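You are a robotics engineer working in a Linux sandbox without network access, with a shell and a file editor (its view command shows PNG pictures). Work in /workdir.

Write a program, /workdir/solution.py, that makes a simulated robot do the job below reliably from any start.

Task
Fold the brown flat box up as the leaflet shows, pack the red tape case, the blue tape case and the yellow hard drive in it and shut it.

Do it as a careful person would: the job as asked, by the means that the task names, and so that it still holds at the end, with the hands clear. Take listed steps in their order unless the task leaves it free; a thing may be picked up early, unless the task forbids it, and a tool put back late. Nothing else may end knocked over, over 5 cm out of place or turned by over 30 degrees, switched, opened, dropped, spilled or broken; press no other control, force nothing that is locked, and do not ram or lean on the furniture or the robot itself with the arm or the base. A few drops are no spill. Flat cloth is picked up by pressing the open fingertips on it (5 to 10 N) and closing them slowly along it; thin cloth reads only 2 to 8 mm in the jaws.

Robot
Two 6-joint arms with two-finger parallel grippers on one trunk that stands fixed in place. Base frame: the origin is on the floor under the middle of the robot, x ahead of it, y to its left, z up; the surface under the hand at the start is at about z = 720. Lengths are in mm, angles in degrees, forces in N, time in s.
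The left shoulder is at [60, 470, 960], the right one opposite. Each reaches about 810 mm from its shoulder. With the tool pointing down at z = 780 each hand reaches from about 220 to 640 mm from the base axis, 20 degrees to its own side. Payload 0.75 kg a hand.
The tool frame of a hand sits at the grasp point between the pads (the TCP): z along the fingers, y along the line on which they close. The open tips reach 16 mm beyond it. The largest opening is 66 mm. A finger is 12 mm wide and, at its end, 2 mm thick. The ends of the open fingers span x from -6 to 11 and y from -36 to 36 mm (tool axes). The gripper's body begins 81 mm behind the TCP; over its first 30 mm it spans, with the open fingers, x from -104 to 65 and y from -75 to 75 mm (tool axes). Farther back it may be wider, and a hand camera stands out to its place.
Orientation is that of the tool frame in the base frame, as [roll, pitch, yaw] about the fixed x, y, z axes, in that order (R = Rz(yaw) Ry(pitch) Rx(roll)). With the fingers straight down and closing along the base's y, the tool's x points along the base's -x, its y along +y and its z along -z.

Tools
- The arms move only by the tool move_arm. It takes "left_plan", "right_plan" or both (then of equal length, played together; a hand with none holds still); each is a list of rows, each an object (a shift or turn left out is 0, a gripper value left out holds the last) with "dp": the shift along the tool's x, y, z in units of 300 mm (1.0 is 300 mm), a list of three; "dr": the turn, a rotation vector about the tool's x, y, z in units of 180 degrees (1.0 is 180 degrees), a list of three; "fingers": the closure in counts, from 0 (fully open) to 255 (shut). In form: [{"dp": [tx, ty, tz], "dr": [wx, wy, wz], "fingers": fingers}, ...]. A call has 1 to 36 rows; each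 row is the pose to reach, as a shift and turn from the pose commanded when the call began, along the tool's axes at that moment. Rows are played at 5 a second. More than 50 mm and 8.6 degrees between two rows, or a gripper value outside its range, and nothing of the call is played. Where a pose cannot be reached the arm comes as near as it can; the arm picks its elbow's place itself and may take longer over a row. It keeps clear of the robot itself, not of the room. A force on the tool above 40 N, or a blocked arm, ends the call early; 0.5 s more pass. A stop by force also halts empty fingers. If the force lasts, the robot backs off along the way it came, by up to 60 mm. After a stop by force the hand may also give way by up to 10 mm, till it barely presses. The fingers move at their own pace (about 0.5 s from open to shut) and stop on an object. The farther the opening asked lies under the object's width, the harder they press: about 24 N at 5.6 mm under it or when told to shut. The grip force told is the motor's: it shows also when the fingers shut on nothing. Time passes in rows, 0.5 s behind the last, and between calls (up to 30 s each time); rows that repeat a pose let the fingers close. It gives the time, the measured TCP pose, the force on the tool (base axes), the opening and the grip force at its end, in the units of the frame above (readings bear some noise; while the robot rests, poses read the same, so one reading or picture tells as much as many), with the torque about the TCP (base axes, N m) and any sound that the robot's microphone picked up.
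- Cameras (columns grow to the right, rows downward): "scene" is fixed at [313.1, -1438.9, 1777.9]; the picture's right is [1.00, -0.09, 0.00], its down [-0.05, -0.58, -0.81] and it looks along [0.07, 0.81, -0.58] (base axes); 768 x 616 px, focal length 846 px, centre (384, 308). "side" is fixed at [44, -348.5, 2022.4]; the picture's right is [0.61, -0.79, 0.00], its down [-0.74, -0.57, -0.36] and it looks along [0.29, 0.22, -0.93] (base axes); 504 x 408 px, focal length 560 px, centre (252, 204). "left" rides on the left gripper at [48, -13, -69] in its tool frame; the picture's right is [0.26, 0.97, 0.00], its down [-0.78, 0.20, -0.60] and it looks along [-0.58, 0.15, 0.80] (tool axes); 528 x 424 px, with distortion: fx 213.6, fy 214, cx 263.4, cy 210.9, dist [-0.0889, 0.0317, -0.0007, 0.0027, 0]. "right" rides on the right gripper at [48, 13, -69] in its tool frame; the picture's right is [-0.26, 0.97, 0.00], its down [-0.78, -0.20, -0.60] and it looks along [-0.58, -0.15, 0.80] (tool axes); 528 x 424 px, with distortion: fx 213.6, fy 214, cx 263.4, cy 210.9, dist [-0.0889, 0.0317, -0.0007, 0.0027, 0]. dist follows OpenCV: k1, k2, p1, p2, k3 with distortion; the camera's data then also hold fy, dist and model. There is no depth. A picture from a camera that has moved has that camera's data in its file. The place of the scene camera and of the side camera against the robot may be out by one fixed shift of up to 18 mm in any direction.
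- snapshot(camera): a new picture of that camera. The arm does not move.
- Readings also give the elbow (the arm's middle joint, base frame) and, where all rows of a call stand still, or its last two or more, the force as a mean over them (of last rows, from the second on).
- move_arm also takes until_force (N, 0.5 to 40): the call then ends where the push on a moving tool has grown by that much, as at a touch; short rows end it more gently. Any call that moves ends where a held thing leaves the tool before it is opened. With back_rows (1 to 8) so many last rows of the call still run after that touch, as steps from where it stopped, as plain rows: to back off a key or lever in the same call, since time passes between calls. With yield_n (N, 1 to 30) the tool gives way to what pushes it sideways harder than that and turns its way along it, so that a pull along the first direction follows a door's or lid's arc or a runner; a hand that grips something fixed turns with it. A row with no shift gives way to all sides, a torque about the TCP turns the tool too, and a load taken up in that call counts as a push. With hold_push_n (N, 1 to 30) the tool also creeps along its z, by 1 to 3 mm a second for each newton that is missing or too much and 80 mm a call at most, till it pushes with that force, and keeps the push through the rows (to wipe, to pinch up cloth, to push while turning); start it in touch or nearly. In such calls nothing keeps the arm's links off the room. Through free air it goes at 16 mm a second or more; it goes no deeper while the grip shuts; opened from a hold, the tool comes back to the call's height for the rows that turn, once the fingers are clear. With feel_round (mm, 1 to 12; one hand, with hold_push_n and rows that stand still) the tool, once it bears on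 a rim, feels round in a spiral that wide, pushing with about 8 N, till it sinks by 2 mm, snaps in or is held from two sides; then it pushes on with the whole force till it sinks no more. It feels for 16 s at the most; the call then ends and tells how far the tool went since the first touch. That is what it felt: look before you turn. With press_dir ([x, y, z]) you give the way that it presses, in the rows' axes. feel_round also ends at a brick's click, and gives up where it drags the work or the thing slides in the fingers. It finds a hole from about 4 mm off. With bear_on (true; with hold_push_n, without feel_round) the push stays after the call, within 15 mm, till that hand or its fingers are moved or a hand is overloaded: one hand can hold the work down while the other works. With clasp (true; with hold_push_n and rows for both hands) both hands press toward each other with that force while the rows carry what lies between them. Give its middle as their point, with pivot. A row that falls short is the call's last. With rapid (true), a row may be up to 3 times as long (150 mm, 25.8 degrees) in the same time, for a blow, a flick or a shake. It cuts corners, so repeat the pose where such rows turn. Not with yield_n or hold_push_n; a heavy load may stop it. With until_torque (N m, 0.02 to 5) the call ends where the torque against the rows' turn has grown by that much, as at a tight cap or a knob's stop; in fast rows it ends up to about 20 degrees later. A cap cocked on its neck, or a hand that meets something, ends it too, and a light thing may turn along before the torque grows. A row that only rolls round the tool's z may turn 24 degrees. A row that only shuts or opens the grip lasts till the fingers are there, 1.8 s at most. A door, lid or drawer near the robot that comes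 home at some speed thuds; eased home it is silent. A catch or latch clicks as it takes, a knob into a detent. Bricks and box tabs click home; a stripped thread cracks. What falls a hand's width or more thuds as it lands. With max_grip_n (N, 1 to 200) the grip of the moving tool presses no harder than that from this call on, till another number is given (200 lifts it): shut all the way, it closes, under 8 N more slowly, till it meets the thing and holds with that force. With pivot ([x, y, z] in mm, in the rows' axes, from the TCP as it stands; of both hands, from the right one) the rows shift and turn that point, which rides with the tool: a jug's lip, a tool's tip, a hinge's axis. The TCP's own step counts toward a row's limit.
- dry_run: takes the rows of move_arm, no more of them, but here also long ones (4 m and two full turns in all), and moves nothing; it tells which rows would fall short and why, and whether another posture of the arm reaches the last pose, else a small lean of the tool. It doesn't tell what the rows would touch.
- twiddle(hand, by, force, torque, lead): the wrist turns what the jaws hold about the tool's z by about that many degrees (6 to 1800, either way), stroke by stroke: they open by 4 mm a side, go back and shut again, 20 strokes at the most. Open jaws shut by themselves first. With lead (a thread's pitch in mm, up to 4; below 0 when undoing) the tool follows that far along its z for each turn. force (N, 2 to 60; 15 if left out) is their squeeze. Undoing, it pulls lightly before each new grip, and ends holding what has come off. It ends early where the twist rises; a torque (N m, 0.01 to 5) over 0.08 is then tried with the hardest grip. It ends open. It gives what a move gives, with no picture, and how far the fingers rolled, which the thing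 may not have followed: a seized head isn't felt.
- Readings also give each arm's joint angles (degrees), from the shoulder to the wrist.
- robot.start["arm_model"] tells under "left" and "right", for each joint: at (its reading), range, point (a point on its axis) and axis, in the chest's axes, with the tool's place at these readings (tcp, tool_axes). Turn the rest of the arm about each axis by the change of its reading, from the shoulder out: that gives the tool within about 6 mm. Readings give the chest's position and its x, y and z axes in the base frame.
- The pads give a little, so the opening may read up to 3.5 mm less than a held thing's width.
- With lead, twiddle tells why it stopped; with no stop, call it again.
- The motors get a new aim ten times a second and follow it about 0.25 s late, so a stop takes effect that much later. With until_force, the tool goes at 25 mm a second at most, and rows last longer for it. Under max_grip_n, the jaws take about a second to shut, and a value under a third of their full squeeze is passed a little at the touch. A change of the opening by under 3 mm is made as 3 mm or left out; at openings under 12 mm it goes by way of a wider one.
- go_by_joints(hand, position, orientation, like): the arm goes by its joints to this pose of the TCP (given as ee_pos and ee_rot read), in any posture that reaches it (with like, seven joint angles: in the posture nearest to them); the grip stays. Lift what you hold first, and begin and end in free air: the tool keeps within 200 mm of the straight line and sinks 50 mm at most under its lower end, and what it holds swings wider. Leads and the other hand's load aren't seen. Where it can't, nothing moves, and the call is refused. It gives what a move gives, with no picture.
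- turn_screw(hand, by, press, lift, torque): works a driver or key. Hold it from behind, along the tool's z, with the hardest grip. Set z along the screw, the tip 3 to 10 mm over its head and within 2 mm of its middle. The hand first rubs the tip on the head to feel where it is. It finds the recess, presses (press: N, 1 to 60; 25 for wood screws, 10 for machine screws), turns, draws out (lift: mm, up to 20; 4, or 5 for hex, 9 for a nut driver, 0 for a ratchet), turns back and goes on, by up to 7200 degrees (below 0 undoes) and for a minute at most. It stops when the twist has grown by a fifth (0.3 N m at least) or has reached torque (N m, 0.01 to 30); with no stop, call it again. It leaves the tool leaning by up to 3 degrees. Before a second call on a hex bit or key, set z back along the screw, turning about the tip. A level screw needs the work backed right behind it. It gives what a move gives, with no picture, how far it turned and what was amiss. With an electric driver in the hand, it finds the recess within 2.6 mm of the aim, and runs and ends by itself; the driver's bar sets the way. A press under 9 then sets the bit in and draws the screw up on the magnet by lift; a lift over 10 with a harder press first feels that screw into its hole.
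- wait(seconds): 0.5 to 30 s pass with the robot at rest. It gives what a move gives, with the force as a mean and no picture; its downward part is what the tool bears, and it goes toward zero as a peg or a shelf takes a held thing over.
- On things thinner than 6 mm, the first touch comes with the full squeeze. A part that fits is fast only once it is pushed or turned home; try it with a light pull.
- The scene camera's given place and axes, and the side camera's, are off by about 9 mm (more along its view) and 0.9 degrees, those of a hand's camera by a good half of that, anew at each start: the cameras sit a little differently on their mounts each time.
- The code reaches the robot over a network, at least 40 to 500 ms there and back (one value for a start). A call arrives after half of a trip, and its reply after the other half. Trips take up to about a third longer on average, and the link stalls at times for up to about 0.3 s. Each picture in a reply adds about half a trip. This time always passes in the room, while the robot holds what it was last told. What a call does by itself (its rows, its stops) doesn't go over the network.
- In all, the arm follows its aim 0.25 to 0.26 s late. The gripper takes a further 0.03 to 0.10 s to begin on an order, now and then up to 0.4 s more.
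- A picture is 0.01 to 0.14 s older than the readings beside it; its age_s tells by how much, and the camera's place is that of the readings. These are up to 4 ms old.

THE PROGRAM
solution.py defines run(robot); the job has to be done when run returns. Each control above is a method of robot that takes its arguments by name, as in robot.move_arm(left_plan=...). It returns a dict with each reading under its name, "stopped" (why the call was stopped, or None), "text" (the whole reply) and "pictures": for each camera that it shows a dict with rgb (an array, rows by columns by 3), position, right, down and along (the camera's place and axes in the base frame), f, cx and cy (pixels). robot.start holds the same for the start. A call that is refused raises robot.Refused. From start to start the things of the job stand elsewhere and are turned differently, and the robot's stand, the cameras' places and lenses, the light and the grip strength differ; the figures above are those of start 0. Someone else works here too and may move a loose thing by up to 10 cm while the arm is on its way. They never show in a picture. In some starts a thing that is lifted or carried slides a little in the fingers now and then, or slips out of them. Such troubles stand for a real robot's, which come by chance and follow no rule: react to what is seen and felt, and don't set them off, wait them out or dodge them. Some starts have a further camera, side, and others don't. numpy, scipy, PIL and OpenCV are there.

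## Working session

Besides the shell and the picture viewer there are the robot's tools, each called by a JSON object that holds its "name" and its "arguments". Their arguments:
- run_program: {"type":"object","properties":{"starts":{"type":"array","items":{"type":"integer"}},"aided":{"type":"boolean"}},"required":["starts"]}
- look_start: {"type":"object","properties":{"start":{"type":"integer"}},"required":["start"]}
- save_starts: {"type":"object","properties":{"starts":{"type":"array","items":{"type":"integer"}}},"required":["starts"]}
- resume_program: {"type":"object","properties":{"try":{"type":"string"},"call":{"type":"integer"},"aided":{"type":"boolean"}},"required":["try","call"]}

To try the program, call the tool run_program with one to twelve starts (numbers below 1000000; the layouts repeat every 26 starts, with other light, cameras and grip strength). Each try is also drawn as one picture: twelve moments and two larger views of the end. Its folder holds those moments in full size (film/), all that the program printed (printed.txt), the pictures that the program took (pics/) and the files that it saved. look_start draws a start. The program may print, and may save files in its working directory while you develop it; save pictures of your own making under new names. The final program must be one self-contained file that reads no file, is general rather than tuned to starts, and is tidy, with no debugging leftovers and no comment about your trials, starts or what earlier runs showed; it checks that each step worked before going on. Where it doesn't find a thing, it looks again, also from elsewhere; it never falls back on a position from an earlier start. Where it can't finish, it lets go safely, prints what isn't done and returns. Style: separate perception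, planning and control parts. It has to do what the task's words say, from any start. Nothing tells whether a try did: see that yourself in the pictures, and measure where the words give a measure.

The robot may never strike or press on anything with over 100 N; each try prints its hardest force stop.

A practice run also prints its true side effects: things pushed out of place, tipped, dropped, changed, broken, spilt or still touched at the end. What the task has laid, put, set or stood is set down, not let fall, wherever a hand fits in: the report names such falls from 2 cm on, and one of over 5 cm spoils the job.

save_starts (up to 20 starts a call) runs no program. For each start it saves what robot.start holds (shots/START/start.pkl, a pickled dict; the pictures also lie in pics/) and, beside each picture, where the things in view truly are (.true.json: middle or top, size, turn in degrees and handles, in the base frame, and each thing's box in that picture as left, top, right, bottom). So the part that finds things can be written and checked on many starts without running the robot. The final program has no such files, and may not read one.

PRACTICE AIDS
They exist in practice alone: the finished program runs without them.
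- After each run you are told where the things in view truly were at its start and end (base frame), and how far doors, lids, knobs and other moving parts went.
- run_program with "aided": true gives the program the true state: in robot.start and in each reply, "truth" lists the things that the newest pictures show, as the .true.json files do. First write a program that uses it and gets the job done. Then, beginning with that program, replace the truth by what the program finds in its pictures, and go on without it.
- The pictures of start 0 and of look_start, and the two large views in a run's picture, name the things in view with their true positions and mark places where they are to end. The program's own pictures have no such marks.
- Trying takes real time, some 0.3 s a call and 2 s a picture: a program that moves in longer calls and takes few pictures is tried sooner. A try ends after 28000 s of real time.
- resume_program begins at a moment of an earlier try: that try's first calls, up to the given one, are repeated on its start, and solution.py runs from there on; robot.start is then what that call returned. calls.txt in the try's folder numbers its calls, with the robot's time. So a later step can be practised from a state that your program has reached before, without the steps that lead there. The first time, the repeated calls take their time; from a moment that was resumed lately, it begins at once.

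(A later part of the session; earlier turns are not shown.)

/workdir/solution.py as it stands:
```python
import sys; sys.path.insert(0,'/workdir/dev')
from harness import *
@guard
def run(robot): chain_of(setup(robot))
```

```bash
cd /workdir; cat dev/build.py; cat dev/harness.py
```

```text
import glob,sys
parts=[open(f).read().rstrip('\n') for f in sorted(glob.glob('/workdir/src/*.py'))]
text='\n\n\n'.join(p.lstrip('\n') for p in parts)+'\n'
open('/workdir/dev/sol.py','w').write(text)
if len(sys.argv)>1: open('/workdir/solution.py','w').write(text)
"""dev harness: truth in place of perception, logging, save/load"""
import sys,pickle,traceback,time
import sol
from sol import *
np.set_printoptions(precision=1,suppress=True,linewidth=220)
TRUE_NAMES={'front wall':'front','wall top':'top','inner wall':'inner','back wall':'back','lid flap':'tuck','right lid wing':'right wing','left lid wing':'left wing',
 'sideR':'right side','sideL':'left side','fearR':'right front ear','fearL':'left front ear','bearR':'right back ear','bearL':'left back ear','wingR':'right wing','wingL':'left wing'}
def short(n): return ''.join(w[0] for w in n.split()) if ' ' in n else n[:2]
def things(truth):
    return {TRUE_NAMES.get(n,n):t for t in truth or [] for n in [t['name'].replace('brown flat box ','').replace('brown flat ','')]}
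def hinge_mid(n):
    p=PANELS[n];ax=np.abs(p.axis);on=p.outline[np.abs((p.outline-p.hinge)@ax[::-1])<1]@ax
    return np.r_[np.array(p.hinge)*ax[::-1]+ax*(on.max()+on.min())/2,1.5]
class DevRig(Rig):
    calls=0;verbose=True;t=0
    def __init__(s,robot):
        super().__init__(robot);s.known={};s.now={};s.shots=[];s.take(robot.start)
    def take(s,r):
        s.now=things(r.get('truth'));s.known.update(s.now)
    def call(s,name,**kw):
        s.calls+=1;r=super().call(name,**kw);s.last=r;s.take(r);s.t=r.get('t',getattr(s,'t',0))
        for l in r['text'].split('\n'):
            if l and not l.startswith(('t:','left_','right_','chest','left joints','right joints','taken','stops so far')): print('TEXT',s.calls,l[:200])
        for side in SIDES:
          if side+'_plan' in kw and s.verbose and name=='move_arm' and apply(s.arms[side].pose,TIP)[2]<TABLE+s.verbose: s.report(side,len(kw[side+'_plan']))
        return r
    def log(s,side,r,tag=''):
        a=s.arms[side];c=joints_for(side,a.command,a.q);T=tool_pose(side,a.q)
        Jr=np.array([rotvec(tool_pose(side,a.q+d)[:3,:3]@T[:3,:3].T) for d in np.eye(6)*1e-3]).T*1e3
        tau=jacobian(side,a.q,np.zeros(3)).T@a.force*np.degrees(1e-3)+Jr.T@np.array(r[side+'_torque'])
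        s.__dict__.setdefault('data',[]).append(dict(tag=tag,side=side,cmd=c,q=a.q.copy(),tau=tau,F=a.force.copy(),aim=a.aim.copy(),sense=a.sense.copy(),load=a.load.copy(),push=a.push.copy()))
    def true_angles(s): return {n:s.known[n]['now'] for n in CREASES if n in s.known}
    def true_box(s):
        b=s.known['box'];x=np.array([*b['centre'][:2],b['yaw']]);F=panel_poses({**dict.fromkeys(CREASES,0.),**s.true_angles()})
        ns=[n for n in CREASES if 'pivot' in s.now.get(n,{}) and 'wing' not in n and 'ear' not in n]
        if len(ns)>2 and 'box' in s.now:
            P=np.array([apply(F[n],hinge_mid(n)) for n in ns]+[[0,0,1.5]]);Q=np.array([s.now[n]['pivot'] for n in ns]+[b['centre']])
            x=least_squares(lambda x:(apply(lying(x),P)-Q)[:,:2].ravel(),x).x
        return lying(x)
    def state(s):
        b=s.known.get('box',{});a=s.true_angles();last=getattr(s,'shown',{});ch={n:v for n,v in a.items() if abs(v-last.get(n,0))>=2.5};s.shown={**last,**ch}
        return 'box %s %s%s %s'%([int(v) for v in b.get('centre',[])[:2]],b.get('yaw'),' tilt%s'%b['tilt'] if b.get('tilt') else '',' '.join('%s=%.0f'%(short(n),v) for n,v in ch.items()))
    def report(s,side,n):
        if 'box' not in s.known: return
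        a=s.arms[side];B=s.true_box();f=lambda v:'[%s]'%' '.join('%.0f'%x for x in v)
        print('%d %s%d tip %s miss %s F %s gap %.0f g%.0f | %s'%(s.calls,side[0],n,f(apply(inv(B)@a.pose,TIP)),f(a.miss@B[:3,:3]),f(a.force@B[:3,:3]),a.gap,s.last[side+'_grasp_force'],s.state()))
class TruthEyes(Eyes):
    """real survey; afterwards the truth drives and the pictures are recorded"""
    recording=None;live=False
    def shot(s,name,picture=None):
        shot=super().shot(name,picture)
        if s.recording is not None: s.recording.append(shot)
        return shot
    def views_of(s,point):
        s.recording=[];v=super().views_of(point);s.last,s.recording=s.recording,None;return v
    def note(s,kind,arg):
        rig=s.rig;items={n:lying([*t['centre'][:2],t['yaw']],t['foot_top_z'][0]) for n,t in rig.known.items() if n in ITEM_SIZES}
        shots=[x._replace(picture={**x.picture,'rgb':cv2.imencode('.png',x.picture['rgb'])[1]}) for x in s.last]
        rig.shots.append(dict(call=rig.calls,kind=kind,arg=arg,shots=shots,scene=copy.deepcopy(replace(s.scene,bystanders={})),box=rig.true_box(),angles=rig.true_angles(),items=items,now=list(rig.now),hold=None))
        s.scene.box=rig.true_box();s.scene.angles.update(rig.true_angles());s.scene.items.update(items)
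        S=s.scene;S.packed[:]=[n for n,T in S.items.items() if (np.abs((inv(S.box)@T)[:2,3])<[100,75]).all()]
        return True
    def check_box(s,views): return s.note('check',None)
    def study_box(s,views,touched):
        s.note('study',touched);print(s.rig.calls,'t%.0f'%s.rig.t,'look',*map(short,touched),s.rig.state());return True
    def place_item(s,name,views):
        if not s.live: return super().place_item(name,views)
        s.note('item',name);S=s.scene;T=inv(S.box)@S.items[name];print(s.rig.calls,'item',name[:3],np.r_[T[:3,3],wrap(place_of(T)[2],180)].round());return True
class Watched(TruthEyes):
    """real perception drives; the truth, if there is any, is printed beside it"""
    bias=None
    def note(s,kind,arg,ok,before):
        rig=s.rig;S=s.scene;shots=[x._replace(picture={**x.picture,'rgb':cv2.imencode('.png',x.picture['rgb'])[1]}) for x in s.last];true='box' in rig.known
        items={n:lying([*t['centre'][:2],t['yaw']],t['foot_top_z'][0]) for n,t in rig.known.items() if n in ITEM_SIZES}
        rig.shots.append(dict(call=rig.calls,kind=kind,arg=arg,shots=shots,scene=before,after=s.copy(),ok=ok,box=rig.true_box() if true else S.box,angles=rig.true_angles() if true else dict(S.angles),items=items,now=list(rig.now),hold=None))
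        if not true: return '',{}
        e=wrap(place_of(S.box)-place_of(rig.true_box()));s.bias=e if s.bias is None else s.bias
        return ('' if (np.abs(e-s.bias)<[2.5,2.5,1]).all() else 'ERR%s'%(e-s.bias).round()),rig.true_angles()
    def copy(s): return copy.deepcopy(replace(s.scene,bystanders={}))
    def check_box(s,views):
        b=s.copy();ok=Eyes.check_box(s,views);e,_=s.note('check',None,ok,b);d=apart(b.box,s.scene.box)
        if e or not ok or d[0]>6: print(s.rig.calls,'check',ok,e,'moved %.0f'%d[0])
        return ok
    def study_box(s,views,touched):
        b=s.copy();ok=Eyes.study_box(s,views,touched);e,T=s.note('study',touched,ok,b);S=s.scene;d=apart(b.box,S.box);true=Scene(angles={**S.angles,**T})
        f=lambda n:'%s%s=%.0f'%('*'*(n in touched),short(n),S.bend(n))+('(%.0f)'%true.bend(n) if abs(true.bend(n)-S.bend(n))>4 else '')
        print(s.rig.calls,'t%.0f'%s.rig.t,*[f(n) for n in CREASES if n!='inner' and (n in touched or abs(true.bend(n)-S.bend(n))>12 or abs(b.bend(n)-S.bend(n))>8)],e,'' if ok else 'DOUBT','box %s'%place_of(S.box).round() if d[0]>8 or d[1]>3 else '');return ok
    def place_item(s,name,views):
        if not s.live: return Eyes.place_item(s,name,views)
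        b=s.copy();ok=Eyes.place_item(s,name,views);s.note('item',name,ok,b);S=s.scene;g=lambda B,T:np.r_[(inv(B)@T)[:3,3],wrap(place_of(inv(B)@T)[2],180)].round()
        if name not in S.items: print(s.rig.calls,'item',name[:3],'not seen');return ok
        t=s.rig.shots[-1];a=g(S.box,S.items[name]);e=wrap(a-g(t['box'],t['items'][name]),180) if name in t['items'] else a*0
        print(s.rig.calls,'item',name[:3],a.astype(int),'' if ok else 'NOT SEEN','ERR%s'%e if np.abs(e).max()>3 else '');return ok
def setup(robot,eyes=Watched):
    rig=DevRig(robot);rig.verbose=0;scene=Scene();return Hands(rig,eyes(rig,scene,robot.start),scene)
def survey_report(hands):
    S,E,rig=hands.scene,hands.eyes,hands.rig;c=E.calibration
    print('survey',[sum(n==k for n,*_ in c.sightings) for k in c.mounts],'greys',{k[:2]:(np.median(v,0)*100).round() for k,v in E.greys.items() if v},'offsets',c.offset('left'),c.offset('right'))
    if 'box' in rig.known: print('box err',wrap(place_of(S.box)-place_of(rig.true_box())),'items',*[np.r_[T[:3,3]+[0,0,8]-rig.known[n]['centre'],wrap(place_of(T)[2]-rig.known[n]['yaw'],180)] for n,T in S.items.items() if n in rig.known])
def chain_of(hands,first=0,last=9):
    for i,(what,step) in list(enumerate(job(hands).items()))[first:last]:
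        t=time.process_time()
        try: step()
        except (Stuck,Mishap) as e:
            print('STOPPED in',what,':',e);save(hands,'stop');hands.retire();return
        except Exception: save(hands,'stop');raise
        if i==0: survey_report(hands);hands.eyes.live=True
        print('== done',what,'cpu %.0f'%(time.process_time()-t),end=' ');save(hands,'s%d'%i)
    if last==9: hands.retire();print('FINISHED',hands.rig.state() if 'box' in hands.rig.known else '')
def save(hands,name):
    rig=hands.rig;r,shots=rig.robot,rig.shots;rig.robot=None;rig.shots=[];pickle.dump(hands,open(name+'.pkl','wb'));rig.robot=r
    hands.eyes.survey=[]
    if shots: pickle.dump(shots,open(name+'_shots.pkl','wb'))
    print('saved',name,'at call',rig.calls,'t',rig.t)
def load(robot,path):
    hands=pickle.load(open('/workdir/runs/'+path+'.pkl','rb'));hands.rig.robot=robot;hands.eyes.live=True;hands.eyes.survey=[];return hands
def guard(main):
    def run(robot):
        try: main(robot)
        except Exception: traceback.print_exc(file=sys.stdout)
        print(' '*3000)
    return run
```

```bash
cd /workdir; cat src/00_head.py src/10_geometry.py src/30_box.py; cat src/60_control.py
```

```text
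"""Folds a flat mailer box up, packs three things in it and shuts it, with two soft arms.

The file has five parts: models (geometry, arms, box), perception, planning, control, and the job.
Lengths are in mm, angles in degrees, forces in N.
"""
import copy
import functools
import heapq
import itertools
import re
from dataclasses import dataclass, field, replace
from typing import NamedTuple

import cv2
import numpy as np
from scipy.ndimage import maximum_filter
from scipy.optimize import least_squares
from scipy.spatial.distance import cdist
from scipy.spatial.transform import Rotation


class Mishap(Exception):
    """A step did not go as planned; it may be tried again after a fresh look."""


class OutOfReach(Mishap):
    """No motion for a step is within the arms' reach."""


class Stuck(Exception):
    """The job cannot go on."""
# ======================================================================================================
# Models: geometry
# ======================================================================================================

TABLE = 720.0
TABLE_EDGE = 205.0
UP = np.array([0.0, 0.0, 1.0])


def sin(angle):
    return np.sin(np.radians(angle))


def cos(angle):
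    return np.cos(np.radians(angle))


def atan2(y, x):
    return np.degrees(np.arctan2(y, x))


def wrap(angle, period=360.0):
    return (angle + period / 2) % period - period / 2


def heading(angle):
    return np.array([cos(angle), sin(angle)])


def unit(v):
    return np.asarray(v, float) / np.linalg.norm(v)


def _turn(angle, i, j):
    R = np.zeros((*np.shape(angle), 3, 3))
    R[..., i, i] = R[..., j, j] = cos(angle)
    R[..., j, i] = sin(angle)
    R[..., i, j], R[..., 3 - i - j, 3 - i - j] = -R[..., j, i], 1
    return R


def rx(angle):
    return _turn(angle, 1, 2)


def ry(angle):
    return _turn(angle, 2, 0)


def rz(angle):
    return _turn(angle, 0, 1)


def rotvec(R):
    return np.degrees(Rotation.from_matrix(R).as_rotvec())


def from_rotvec(v):
    return cv2.Rodrigues(np.radians(np.asarray(v, float)))[0]


def axes(z, y):
    """The rotation with this z axis and a y axis as near as can be to y."""
    z = unit(z)
    y = unit(y - z * (z @ y))
    return np.column_stack([np.cross(y, z), y, z])


def pose(p=(0, 0, 0), R=None):
    T = np.eye(4)
    T[:3, 3] = p
    if R is not None:
        T[:3, :3] = R
    return T


def inv(T):
    return pose(-T[:3, :3].T @ T[:3, 3], T[:3, :3].T)


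def apply(T, points):
    return np.asarray(points, float) @ T[:3, :3].T + T[:3, 3]


def shift_of(x):
    """The pose for six numbers: a shift and a rotation vector."""
    return pose(x[:3], from_rotvec(x[3:6]))


def numbers_of(T):
    return np.concatenate([T[:3, 3], rotvec(T[:3, :3])])


def blend(A, B, t):
    return pose(A[:3, 3] + (B[:3, 3] - A[:3, 3]) * t, A[:3, :3] @ from_rotvec(rotvec(A[:3, :3].T @ B[:3, :3]) * t))


def apart(A, B):
    """Distance and angle between two poses."""
    cosine = (np.sum(A[:3, :3] * B[:3, :3]) - 1) / 2
    return np.linalg.norm(A[:3, 3] - B[:3, 3]), np.degrees(np.arccos(np.clip(cosine, -1, 1)))


def raised(T, height):
    return pose(UP * height) @ T


def lying(place, z=TABLE):
    """The pose of something that lies level at a place (x, y, yaw)."""
    return pose([place[0], place[1], z], rz(place[2]))


def place_of(T):
    return np.array([T[0, 3], T[1, 3], atan2(T[1, 0], T[0, 0])])


def grid(xs, ys, zs):
    return np.array(list(itertools.product(xs, ys, zs)), float)


def inside(polygon, points):
    x, y = points[..., 0], points[..., 1]
    hit = np.zeros(x.shape, bool)
    for (x0, y0), (x1, y1) in zip(polygon, np.roll(polygon, -1, 0)):
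        if y0 != y1:
            hit ^= ((y0 > y) != (y1 > y)) & (x < x0 + (y - y0) * (x1 - x0) / (y1 - y0))
    return hit


class Block(NamedTuple):
    """A cuboid: the pose of its middle and its half sizes."""
    pose: np.ndarray
    half: np.ndarray

    @property
    def corners(self):
        return apply(self.pose, grid(*[(-1, 1)] * 3) * self.half)

    def distance(self, points):
        x, y, z = np.moveaxis(np.abs((points - self.pose[:3, 3]) @ self.pose[:3, :3]) - self.half, -1, 0)
        outside = np.sqrt(np.maximum(x, 0) ** 2 + np.maximum(y, 0) ** 2 + np.maximum(z, 0) ** 2)
        return outside + np.minimum(np.maximum(np.maximum(x, y), z), 0)
# ======================================================================================================
# Models: the box and the scene
# ======================================================================================================

CARD = 3.0


class Panel(NamedTuple):
    """A panel of the blank, in the box's frame: origin under the floor's middle, y toward the lid."""
    parent: str
    hinge: tuple            # a point of its crease
    axis: tuple             # folding up turns it about this direction
    outline: np.ndarray     # anticlockwise, as it lies in the flat blank


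def _panels():
    mirrored = lambda half: [(-x, y) for x, y in reversed(half)]
    whole = lambda half: np.array(half + mirrored(half), float)
    panels = {
        "floor": Panel("", (0, 0), (1, 0), whole([(101.5, -76.5), (101.5, 76.5)])),
        "front": Panel("floor", (0, -76.5), (-1, 0), whole([(102.8, -119.4), (102.8, -76.5)])),
        "top": Panel("front", (0, -119.4), (-1, 0), whole([(99.1, -126.3), (99.5, -119.4)])),
        "inner": Panel("top", (0, -126.3), (-1, 0), whole([(39.5, -167), (40, -169.9), (73, -169.9), (73.5, -167),
                                                           (96.3, -167), (99.1, -126.3)])),
        "back": Panel("floor", (0, 76.5), (1, 0), whole([(102.8, 76.5), (102.8, 119.6)])),
        "lid": Panel("back", (0, 119.6), (1, 0), whole([(97, 119.6), (97, 262.5)])),
        "tuck": Panel("lid", (0, 262.5), (1, 0), whole([(92.5, 262.5), (81, 299.2)])),
    }
    side = [(101.5, -73.2), (145, -73.2), (145, 73.2), (101.5, 73.2)]
    front_ear = [(105, -73.2), (105, -128.7), (132.8, -128.7), (143.1, -109), (143.1, -73.2)]
    back_ear = [(105, 73.2), (143.1, 73.2), (143.1, 104.7), (133.2, 124.7), (105, 124.7)]
    wing = [(97, 125.5), (104.5, 127.6), (111.2, 131.8), (117.6, 138.6), (123.3, 147.1), (128.4, 156),
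            (132.6, 165.6), (132.6, 244.1), (97, 257.8)]
    for sign, name in ((1, "right"), (-1, "left")):
        own = lambda half: np.array(half if sign > 0 else mirrored(half), float)
        panels[name + " side"] = Panel("floor", (sign * 101.5, 0), (0, -sign), own(side))
        panels[name + " front ear"] = Panel(name + " side", (0, -73.2), (-1, 0), own(front_ear))
        panels[name + " back ear"] = Panel(name + " side", (0, 73.2), (1, 0), own(back_ear))
        panels[name + " wing"] = Panel("lid", (sign * 97, 0), (0, -sign), own(wing))
    return panels


PANELS = _panels()
CREASES = [name for name in PANELS if name != "floor"]
EARS = [name for name in PANELS if name.endswith("ear")]
WALLS = ("left side", "right side", "front", "inner")
WALL = 44.5                 # height of the standing walls
TAB = 2.9                   # so far the tabs stand out from the inner wall


def carried_by(*creases):
    """The panels that move when these creases bend."""
    names = []
    for name in CREASES:
        if name in creases or PANELS[name].parent in names:
            names.append(name)
    return names


def crease_frame(name, along=0.0):
    """A frame under a crease of the flat blank: x out over the flap, y along the crease, z up."""
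    panel = PANELS[name]
    y = -np.array([*panel.axis, 0.0])
    return pose(np.array([*panel.hinge, 0.0]) + np.abs(y) * along, np.column_stack([np.cross(y, UP), y, UP]))


def flap_length(name):
    """From a crease to the free edge of its flap. The wall top is taken together with the inner wall."""
    frame = crease_frame(name)
    outline = PANELS["inner" if name == "top" else name].outline
    return ((outline - frame[:2, 3]) @ frame[:2, 0]).max() - TAB * (name == "top")


def panel_poses(angles):
    """For each panel, the move that takes it from the flat blank to where it is folded."""
    poses = {"floor": np.eye(4)}
    for name in CREASES:
        panel = PANELS[name]
        point = np.array([*panel.hinge, CARD / 2])
        R = from_rotvec(np.array([*panel.axis, 0.0]) * angles[name])
        poses[name] = poses[panel.parent] @ pose(point - R @ point, R)
    return poses


ITEM_SIZES = {"red tape case": (79.0, 54.0, 16.0), "blue tape case": (79.0, 54.0, 16.0),
              "yellow hard drive": (90.0, 48.0, 16.0)}


def item_block(name, foot):
    """The block of an item, from the pose of the middle of its underside."""
    half = np.array(ITEM_SIZES[name]) / 2
    return Block(foot @ pose(UP * half[2]), half)


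class Clutter(NamedTuple):
    """The low things on the table, as a map of the distance to the nearest of them."""
    corner: np.ndarray
    room: np.ndarray
    PITCH, HEIGHT = 2.5, 13.0

    def distance(self, points):
        cells = np.clip((points[..., :2] - self.corner) / self.PITCH + 0.5, 0, np.array(self.room.shape) - 1).astype(int)
        return np.hypot(self.room[cells[..., 0], cells[..., 1]], np.maximum(points[..., 2] - TABLE - self.HEIGHT, 0))


@dataclass
class Scene:
    """What is known of the things on the table."""
    box: np.ndarray = field(default_factory=lambda: np.eye(4))
    angles: dict = field(default_factory=lambda: dict.fromkeys(CREASES, 0.0))
    worked: set = field(default_factory=set)        # creases that may have moved since the box was flat
    fast: set = field(default_factory=set)          # creases that cannot move any more
    items: dict = field(default_factory=dict)       # name: pose of the middle of its underside
    packed: list = field(default_factory=list)
    bystanders: dict = field(default_factory=dict)  # name: block or map of something that has to stay where it is

    def bend(self, name):
        """The angle of a flap. The two creases of the narrow wall top count as one."""
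        return self.angles[name] + self.angles["inner"] * (name == "top")

    def panel_blocks(self, names):
        poses, blocks = panel_poses(self.angles), []
        for name in names:
            low, high = PANELS[name].outline.min(0), PANELS[name].outline.max(0)
            blocks.append(Block(self.box @ poses[name] @ pose([*(low + high) / 2, CARD / 2]),
                                np.array([*(high - low) / 2, CARD / 2])))
        return blocks

    def move_box(self, box):
        for name in self.packed:
            self.items[name] = box @ inv(self.box) @ self.items[name]
        self.box = box

    def pose_of(self, item=None):
        return self.box if item is None else self.items[item]

    def obstacles(self):
        loose = {name: item_block(name, T) for name, T in self.items.items() if name not in self.packed}
        return {**self.bystanders, **loose}
# ======================================================================================================
# Control
# ======================================================================================================

STIFFNESS = np.array([5.5, 3.4, 3.9, 1.6, 2.0, 1.0])    # N m for a degree


def droop(side, q, load=np.zeros(6)):
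    """How far each joint rests beyond its command, and how far friction holds it back, in degrees.

    Pressing down takes weight off the shoulder, and friction with it.
    """
    reach = np.linalg.norm((chain(side, q)[1] - SHOULDER[side])[:2])
    relief = np.clip(1 - load[1] / 7.5, 0.5, 1)
    return (np.array([0, 0.175 + 0.0026 * reach, 0.41, 0, 0, 0]),
            np.array([0.18, (0.025 + 0.0026 * reach) * relief, 0.46, 0.26, 0.33, 0.25]))


def read_pose(reply, side):
    R = Rotation.from_euler("xyz", reply[side + "_ee_rot"], degrees=True).as_matrix()
    return pose(reply[side + "_ee_pos"], R)


def read_joints(reply, side):
    """The six joint angles, refined by the tool's pose, which is read more finely."""
    q = np.delete(np.array(reply[side + "_joint angles"], float), 2)
    fine = joints_for(side, read_pose(reply, side), q)
    return fine if fine is not None and np.abs(fine - q).max() < 0.6 else q


class Row(NamedTuple):
    """What one hand is told for a fifth of a second."""
    command: np.ndarray
    gap: float

    def seen_from(self, start):
        step = inv(start) @ self.command
        return {"dp": list(step[:3, 3] / 300), "dr": list(rotvec(step[:3, :3]) / 180),
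                "fingers": int(round(np.clip(255 * (1 - self.gap / OPEN), 0, 255)))}


def playable(rows, last):
    """The rows of one call, with long ones divided, and how many of the given rows are done before each."""
    plan, done = [], [0]
    for index, row in enumerate(rows):
        count = 1 + int(max(max(np.divide(apart(last[side], row[side].command), (48, 8.3))) for side in row))
        plan += [{side: Row(blend(last[side], command, i / count), gap) for side, (command, gap) in row.items()}
                 for i in range(1, count + 1)]
        done += [index] * (count - 1) + [index + 1]
        last = {side: row[side].command for side in row}
    return plan[:36], done


class Arm:
    """One arm's readings, and the commands that make its soft joints reach a key."""

    def __init__(self, side, start):
        self.side = side
        self.offset = np.zeros(6)       # true joint angles less read ones
        self.read(start)
        self.wanted_gap = OPEN
        self.give_up()

    def read(self, reply):
        self.q = read_joints(reply, self.side)
        self.force = np.array(reply[self.side + "_contact_force"])
        self.gap = reply[self.side + "_finger_gap"]

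    def give_up(self):
        """Takes the arm as it stands for the aim, as the robot does after a stop."""
        self.aim, self.command = self.q.copy(), tool_pose(self.side, self.q)
        self.sense, self.load, self.push, self.at = np.zeros(6), np.zeros(6), NO_PUSH, 0.0

    @property
    def joints(self):
        return self.q + self.offset

    @property
    def pose(self):
        return tool_pose(self.side, self.joints)

    @property
    def key(self):
        return Key(tool_pose(self.side, self.aim + self.offset), self.wanted_gap, self.push, self.at)

    @property
    def shape(self):
        return ArmShape.at(self.side, [self.joints], self.gap)

    @property
    def miss(self):
        """How far the fingertips stand from where they should."""
        return apply(self.pose, TIP) - apply(self.key.pose, TIP)

    def row_for(self, key, fingers):
        q = joints_for(self.side, key.pose, self.aim + self.offset)
        if q is None or (q < JOINT_RANGE[:, 0] + 2).any() or (q > JOINT_RANGE[:, 1] - 2).any():
            raise Mishap(f"a pose is out of the {self.side} hand's reach")
        torque = jacobian(self.side, q, TIP + [0, key.at, 0]).T @ key.push * np.degrees(1e-3)
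        self.push, self.at, self.wanted_gap = key.push, key.at, key.gap if fingers else self.wanted_gap
        return Row(tool_pose(self.side, self.command_for_joints(q, torque / STIFFNESS)), self.wanted_gap)

    def command_for_joints(self, q, load):
        q = q - self.offset
        self.sense = np.clip(self.sense + (q + load - self.aim - self.load) / 0.15, -1, 1)
        self.aim, self.load = q, load
        sag, friction = droop(self.side, q, load)
        return q + load - sag + friction * self.sense

    def corrected_command(self):
        """The command that takes out what is left of each joint's error."""
        error = np.where(np.abs(self.aim - self.q) < 0.08, 0.0, self.aim - self.q)
        sag, friction = droop(self.side, self.aim, self.load)
        onward = joints_for(self.side, self.command, self.q) + error
        back = self.aim + self.load - sag + 0.8 * friction * np.sign(error)
        command = np.where(error * self.sense < 0, back, onward)
        self.sense = np.where(error != 0, np.sign(error), self.sense)
        return command


class Rig:
    """The robot's calls: keys in, rows out. A call that is stopped or refused raises Mishap."""

    def __init__(self, robot):
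        self.robot = robot
        self.arms = {side: Arm(side, robot.start) for side in SIDES}
        self.heard = ""

    def call(self, name, **arguments):
        try:
            reply = getattr(self.robot, name)(**arguments)
        except self.robot.Refused as refusal:
            raise Mishap(f"{name} was refused: {refusal}") from None
        if "left_ee_pos" in reply:
            for arm in self.arms.values():
                arm.read(reply)
        self.heard += " ".join(line for line in reply["text"].lower().splitlines() if line.startswith("heard"))
        return reply

    def picture(self, camera):
        return self.call("snapshot", camera=camera)["pictures"][camera]

    def jump(self, side, q):
        """Goes by the joints, through free air."""
        arm = self.arms[side]
        command = arm.command_for_joints(q, np.zeros(6))
        T, arm.push = tool_pose(side, command), NO_PUSH
        try:
            reply = self.call("go_by_joints", hand=side, position=list(T[:3, 3]), like=list(np.insert(command, 2, 0)),
                              orientation=list(Rotation.from_matrix(T[:3, :3]).as_euler("xyz", degrees=True)))
            if reply["stopped"]:
                raise Mishap(f"the {side} arm was stopped: {reply['stopped']}")
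        except Mishap:
            arm.give_up()
            raise
        arm.command = T

    def follow(self, side, keys, **options):
        self.follow_both({side: keys}, **options)

    def follow_both(self, ways, step=12.0, turn=7.0, dwell=0, fingers=True, **options):
        """Moves the hands in time through their keys (in the base frame), by about 'step' mm and 'turn' degrees a row."""
        rows, arms = [], {side: copy.copy(self.arms[side]) for side in ways}
        for keys in zip(*ways.values()):
            legs = [(arm, arm.key, key) for arm, key in zip(arms.values(), keys)]
            size = max(max(*np.divide(apart(last.pose, key.pose), (step, turn)), np.linalg.norm(key.push - last.push) / 7)
                       for _, last, key in legs)
            count = int(np.ceil(max(size, 1) - 0.05))
            for t in np.arange(1, count + 1) / count:
                rows.append({arm.side: arm.row_for(last.toward(key, t), fingers) for arm, last, key in legs})
        for side, arm in arms.items():
            vars(self.arms[side]).update(vars(arm))
        self.play(rows + rows[-1:] * dwell, **options)

    def grip(self, side, gap, force=200, rows=3):
        arm = self.arms[side]
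        arm.wanted_gap = gap
        self.play([{side: Row(arm.command, gap)}] * rows, max_grip_n=force)

    def settle(self, side, within=1.5):
        arm = self.arms[side]
        for _ in range(3):
            if np.linalg.norm(arm.miss) > within:
                self.play([{side: Row(tool_pose(side, arm.corrected_command()), arm.wanted_gap)}])

    def play(self, rows, carrying=False, **options):
        """Plays rows, each a Row for every hand that moves. Card that slides out of the jaws is no reason to stop."""
        arms, slips = [self.arms[side] for side in rows[0]], 0
        while rows:
            plan, done = playable(rows, {arm.side: arm.command for arm in arms})
            plans = {arm.side + "_plan": [row[arm.side].seen_from(arm.command) for row in plan] for arm in arms}
            try:
                reply = self.call("move_arm", **plans, **options)
                stop = reply["stopped"] or "out of reach" * ("out of reach" in reply["text"])
                if stop and (carrying or slips > 3 or "left the tool" not in stop):
                    raise Mishap(f"a move ended early: {stop}")
            except Mishap:
                for arm in arms:
                    arm.give_up()
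                raise
            for arm in arms:
                arm.command = read_pose(reply, arm.side) if stop else plan[-1][arm.side].command
            stopped_in = re.search(r"row (\d+)", stop)
            rows = rows[done[int(stopped_in[1]) - 1 if stopped_in else len(plan)]:]
            slips += bool(stop)
```

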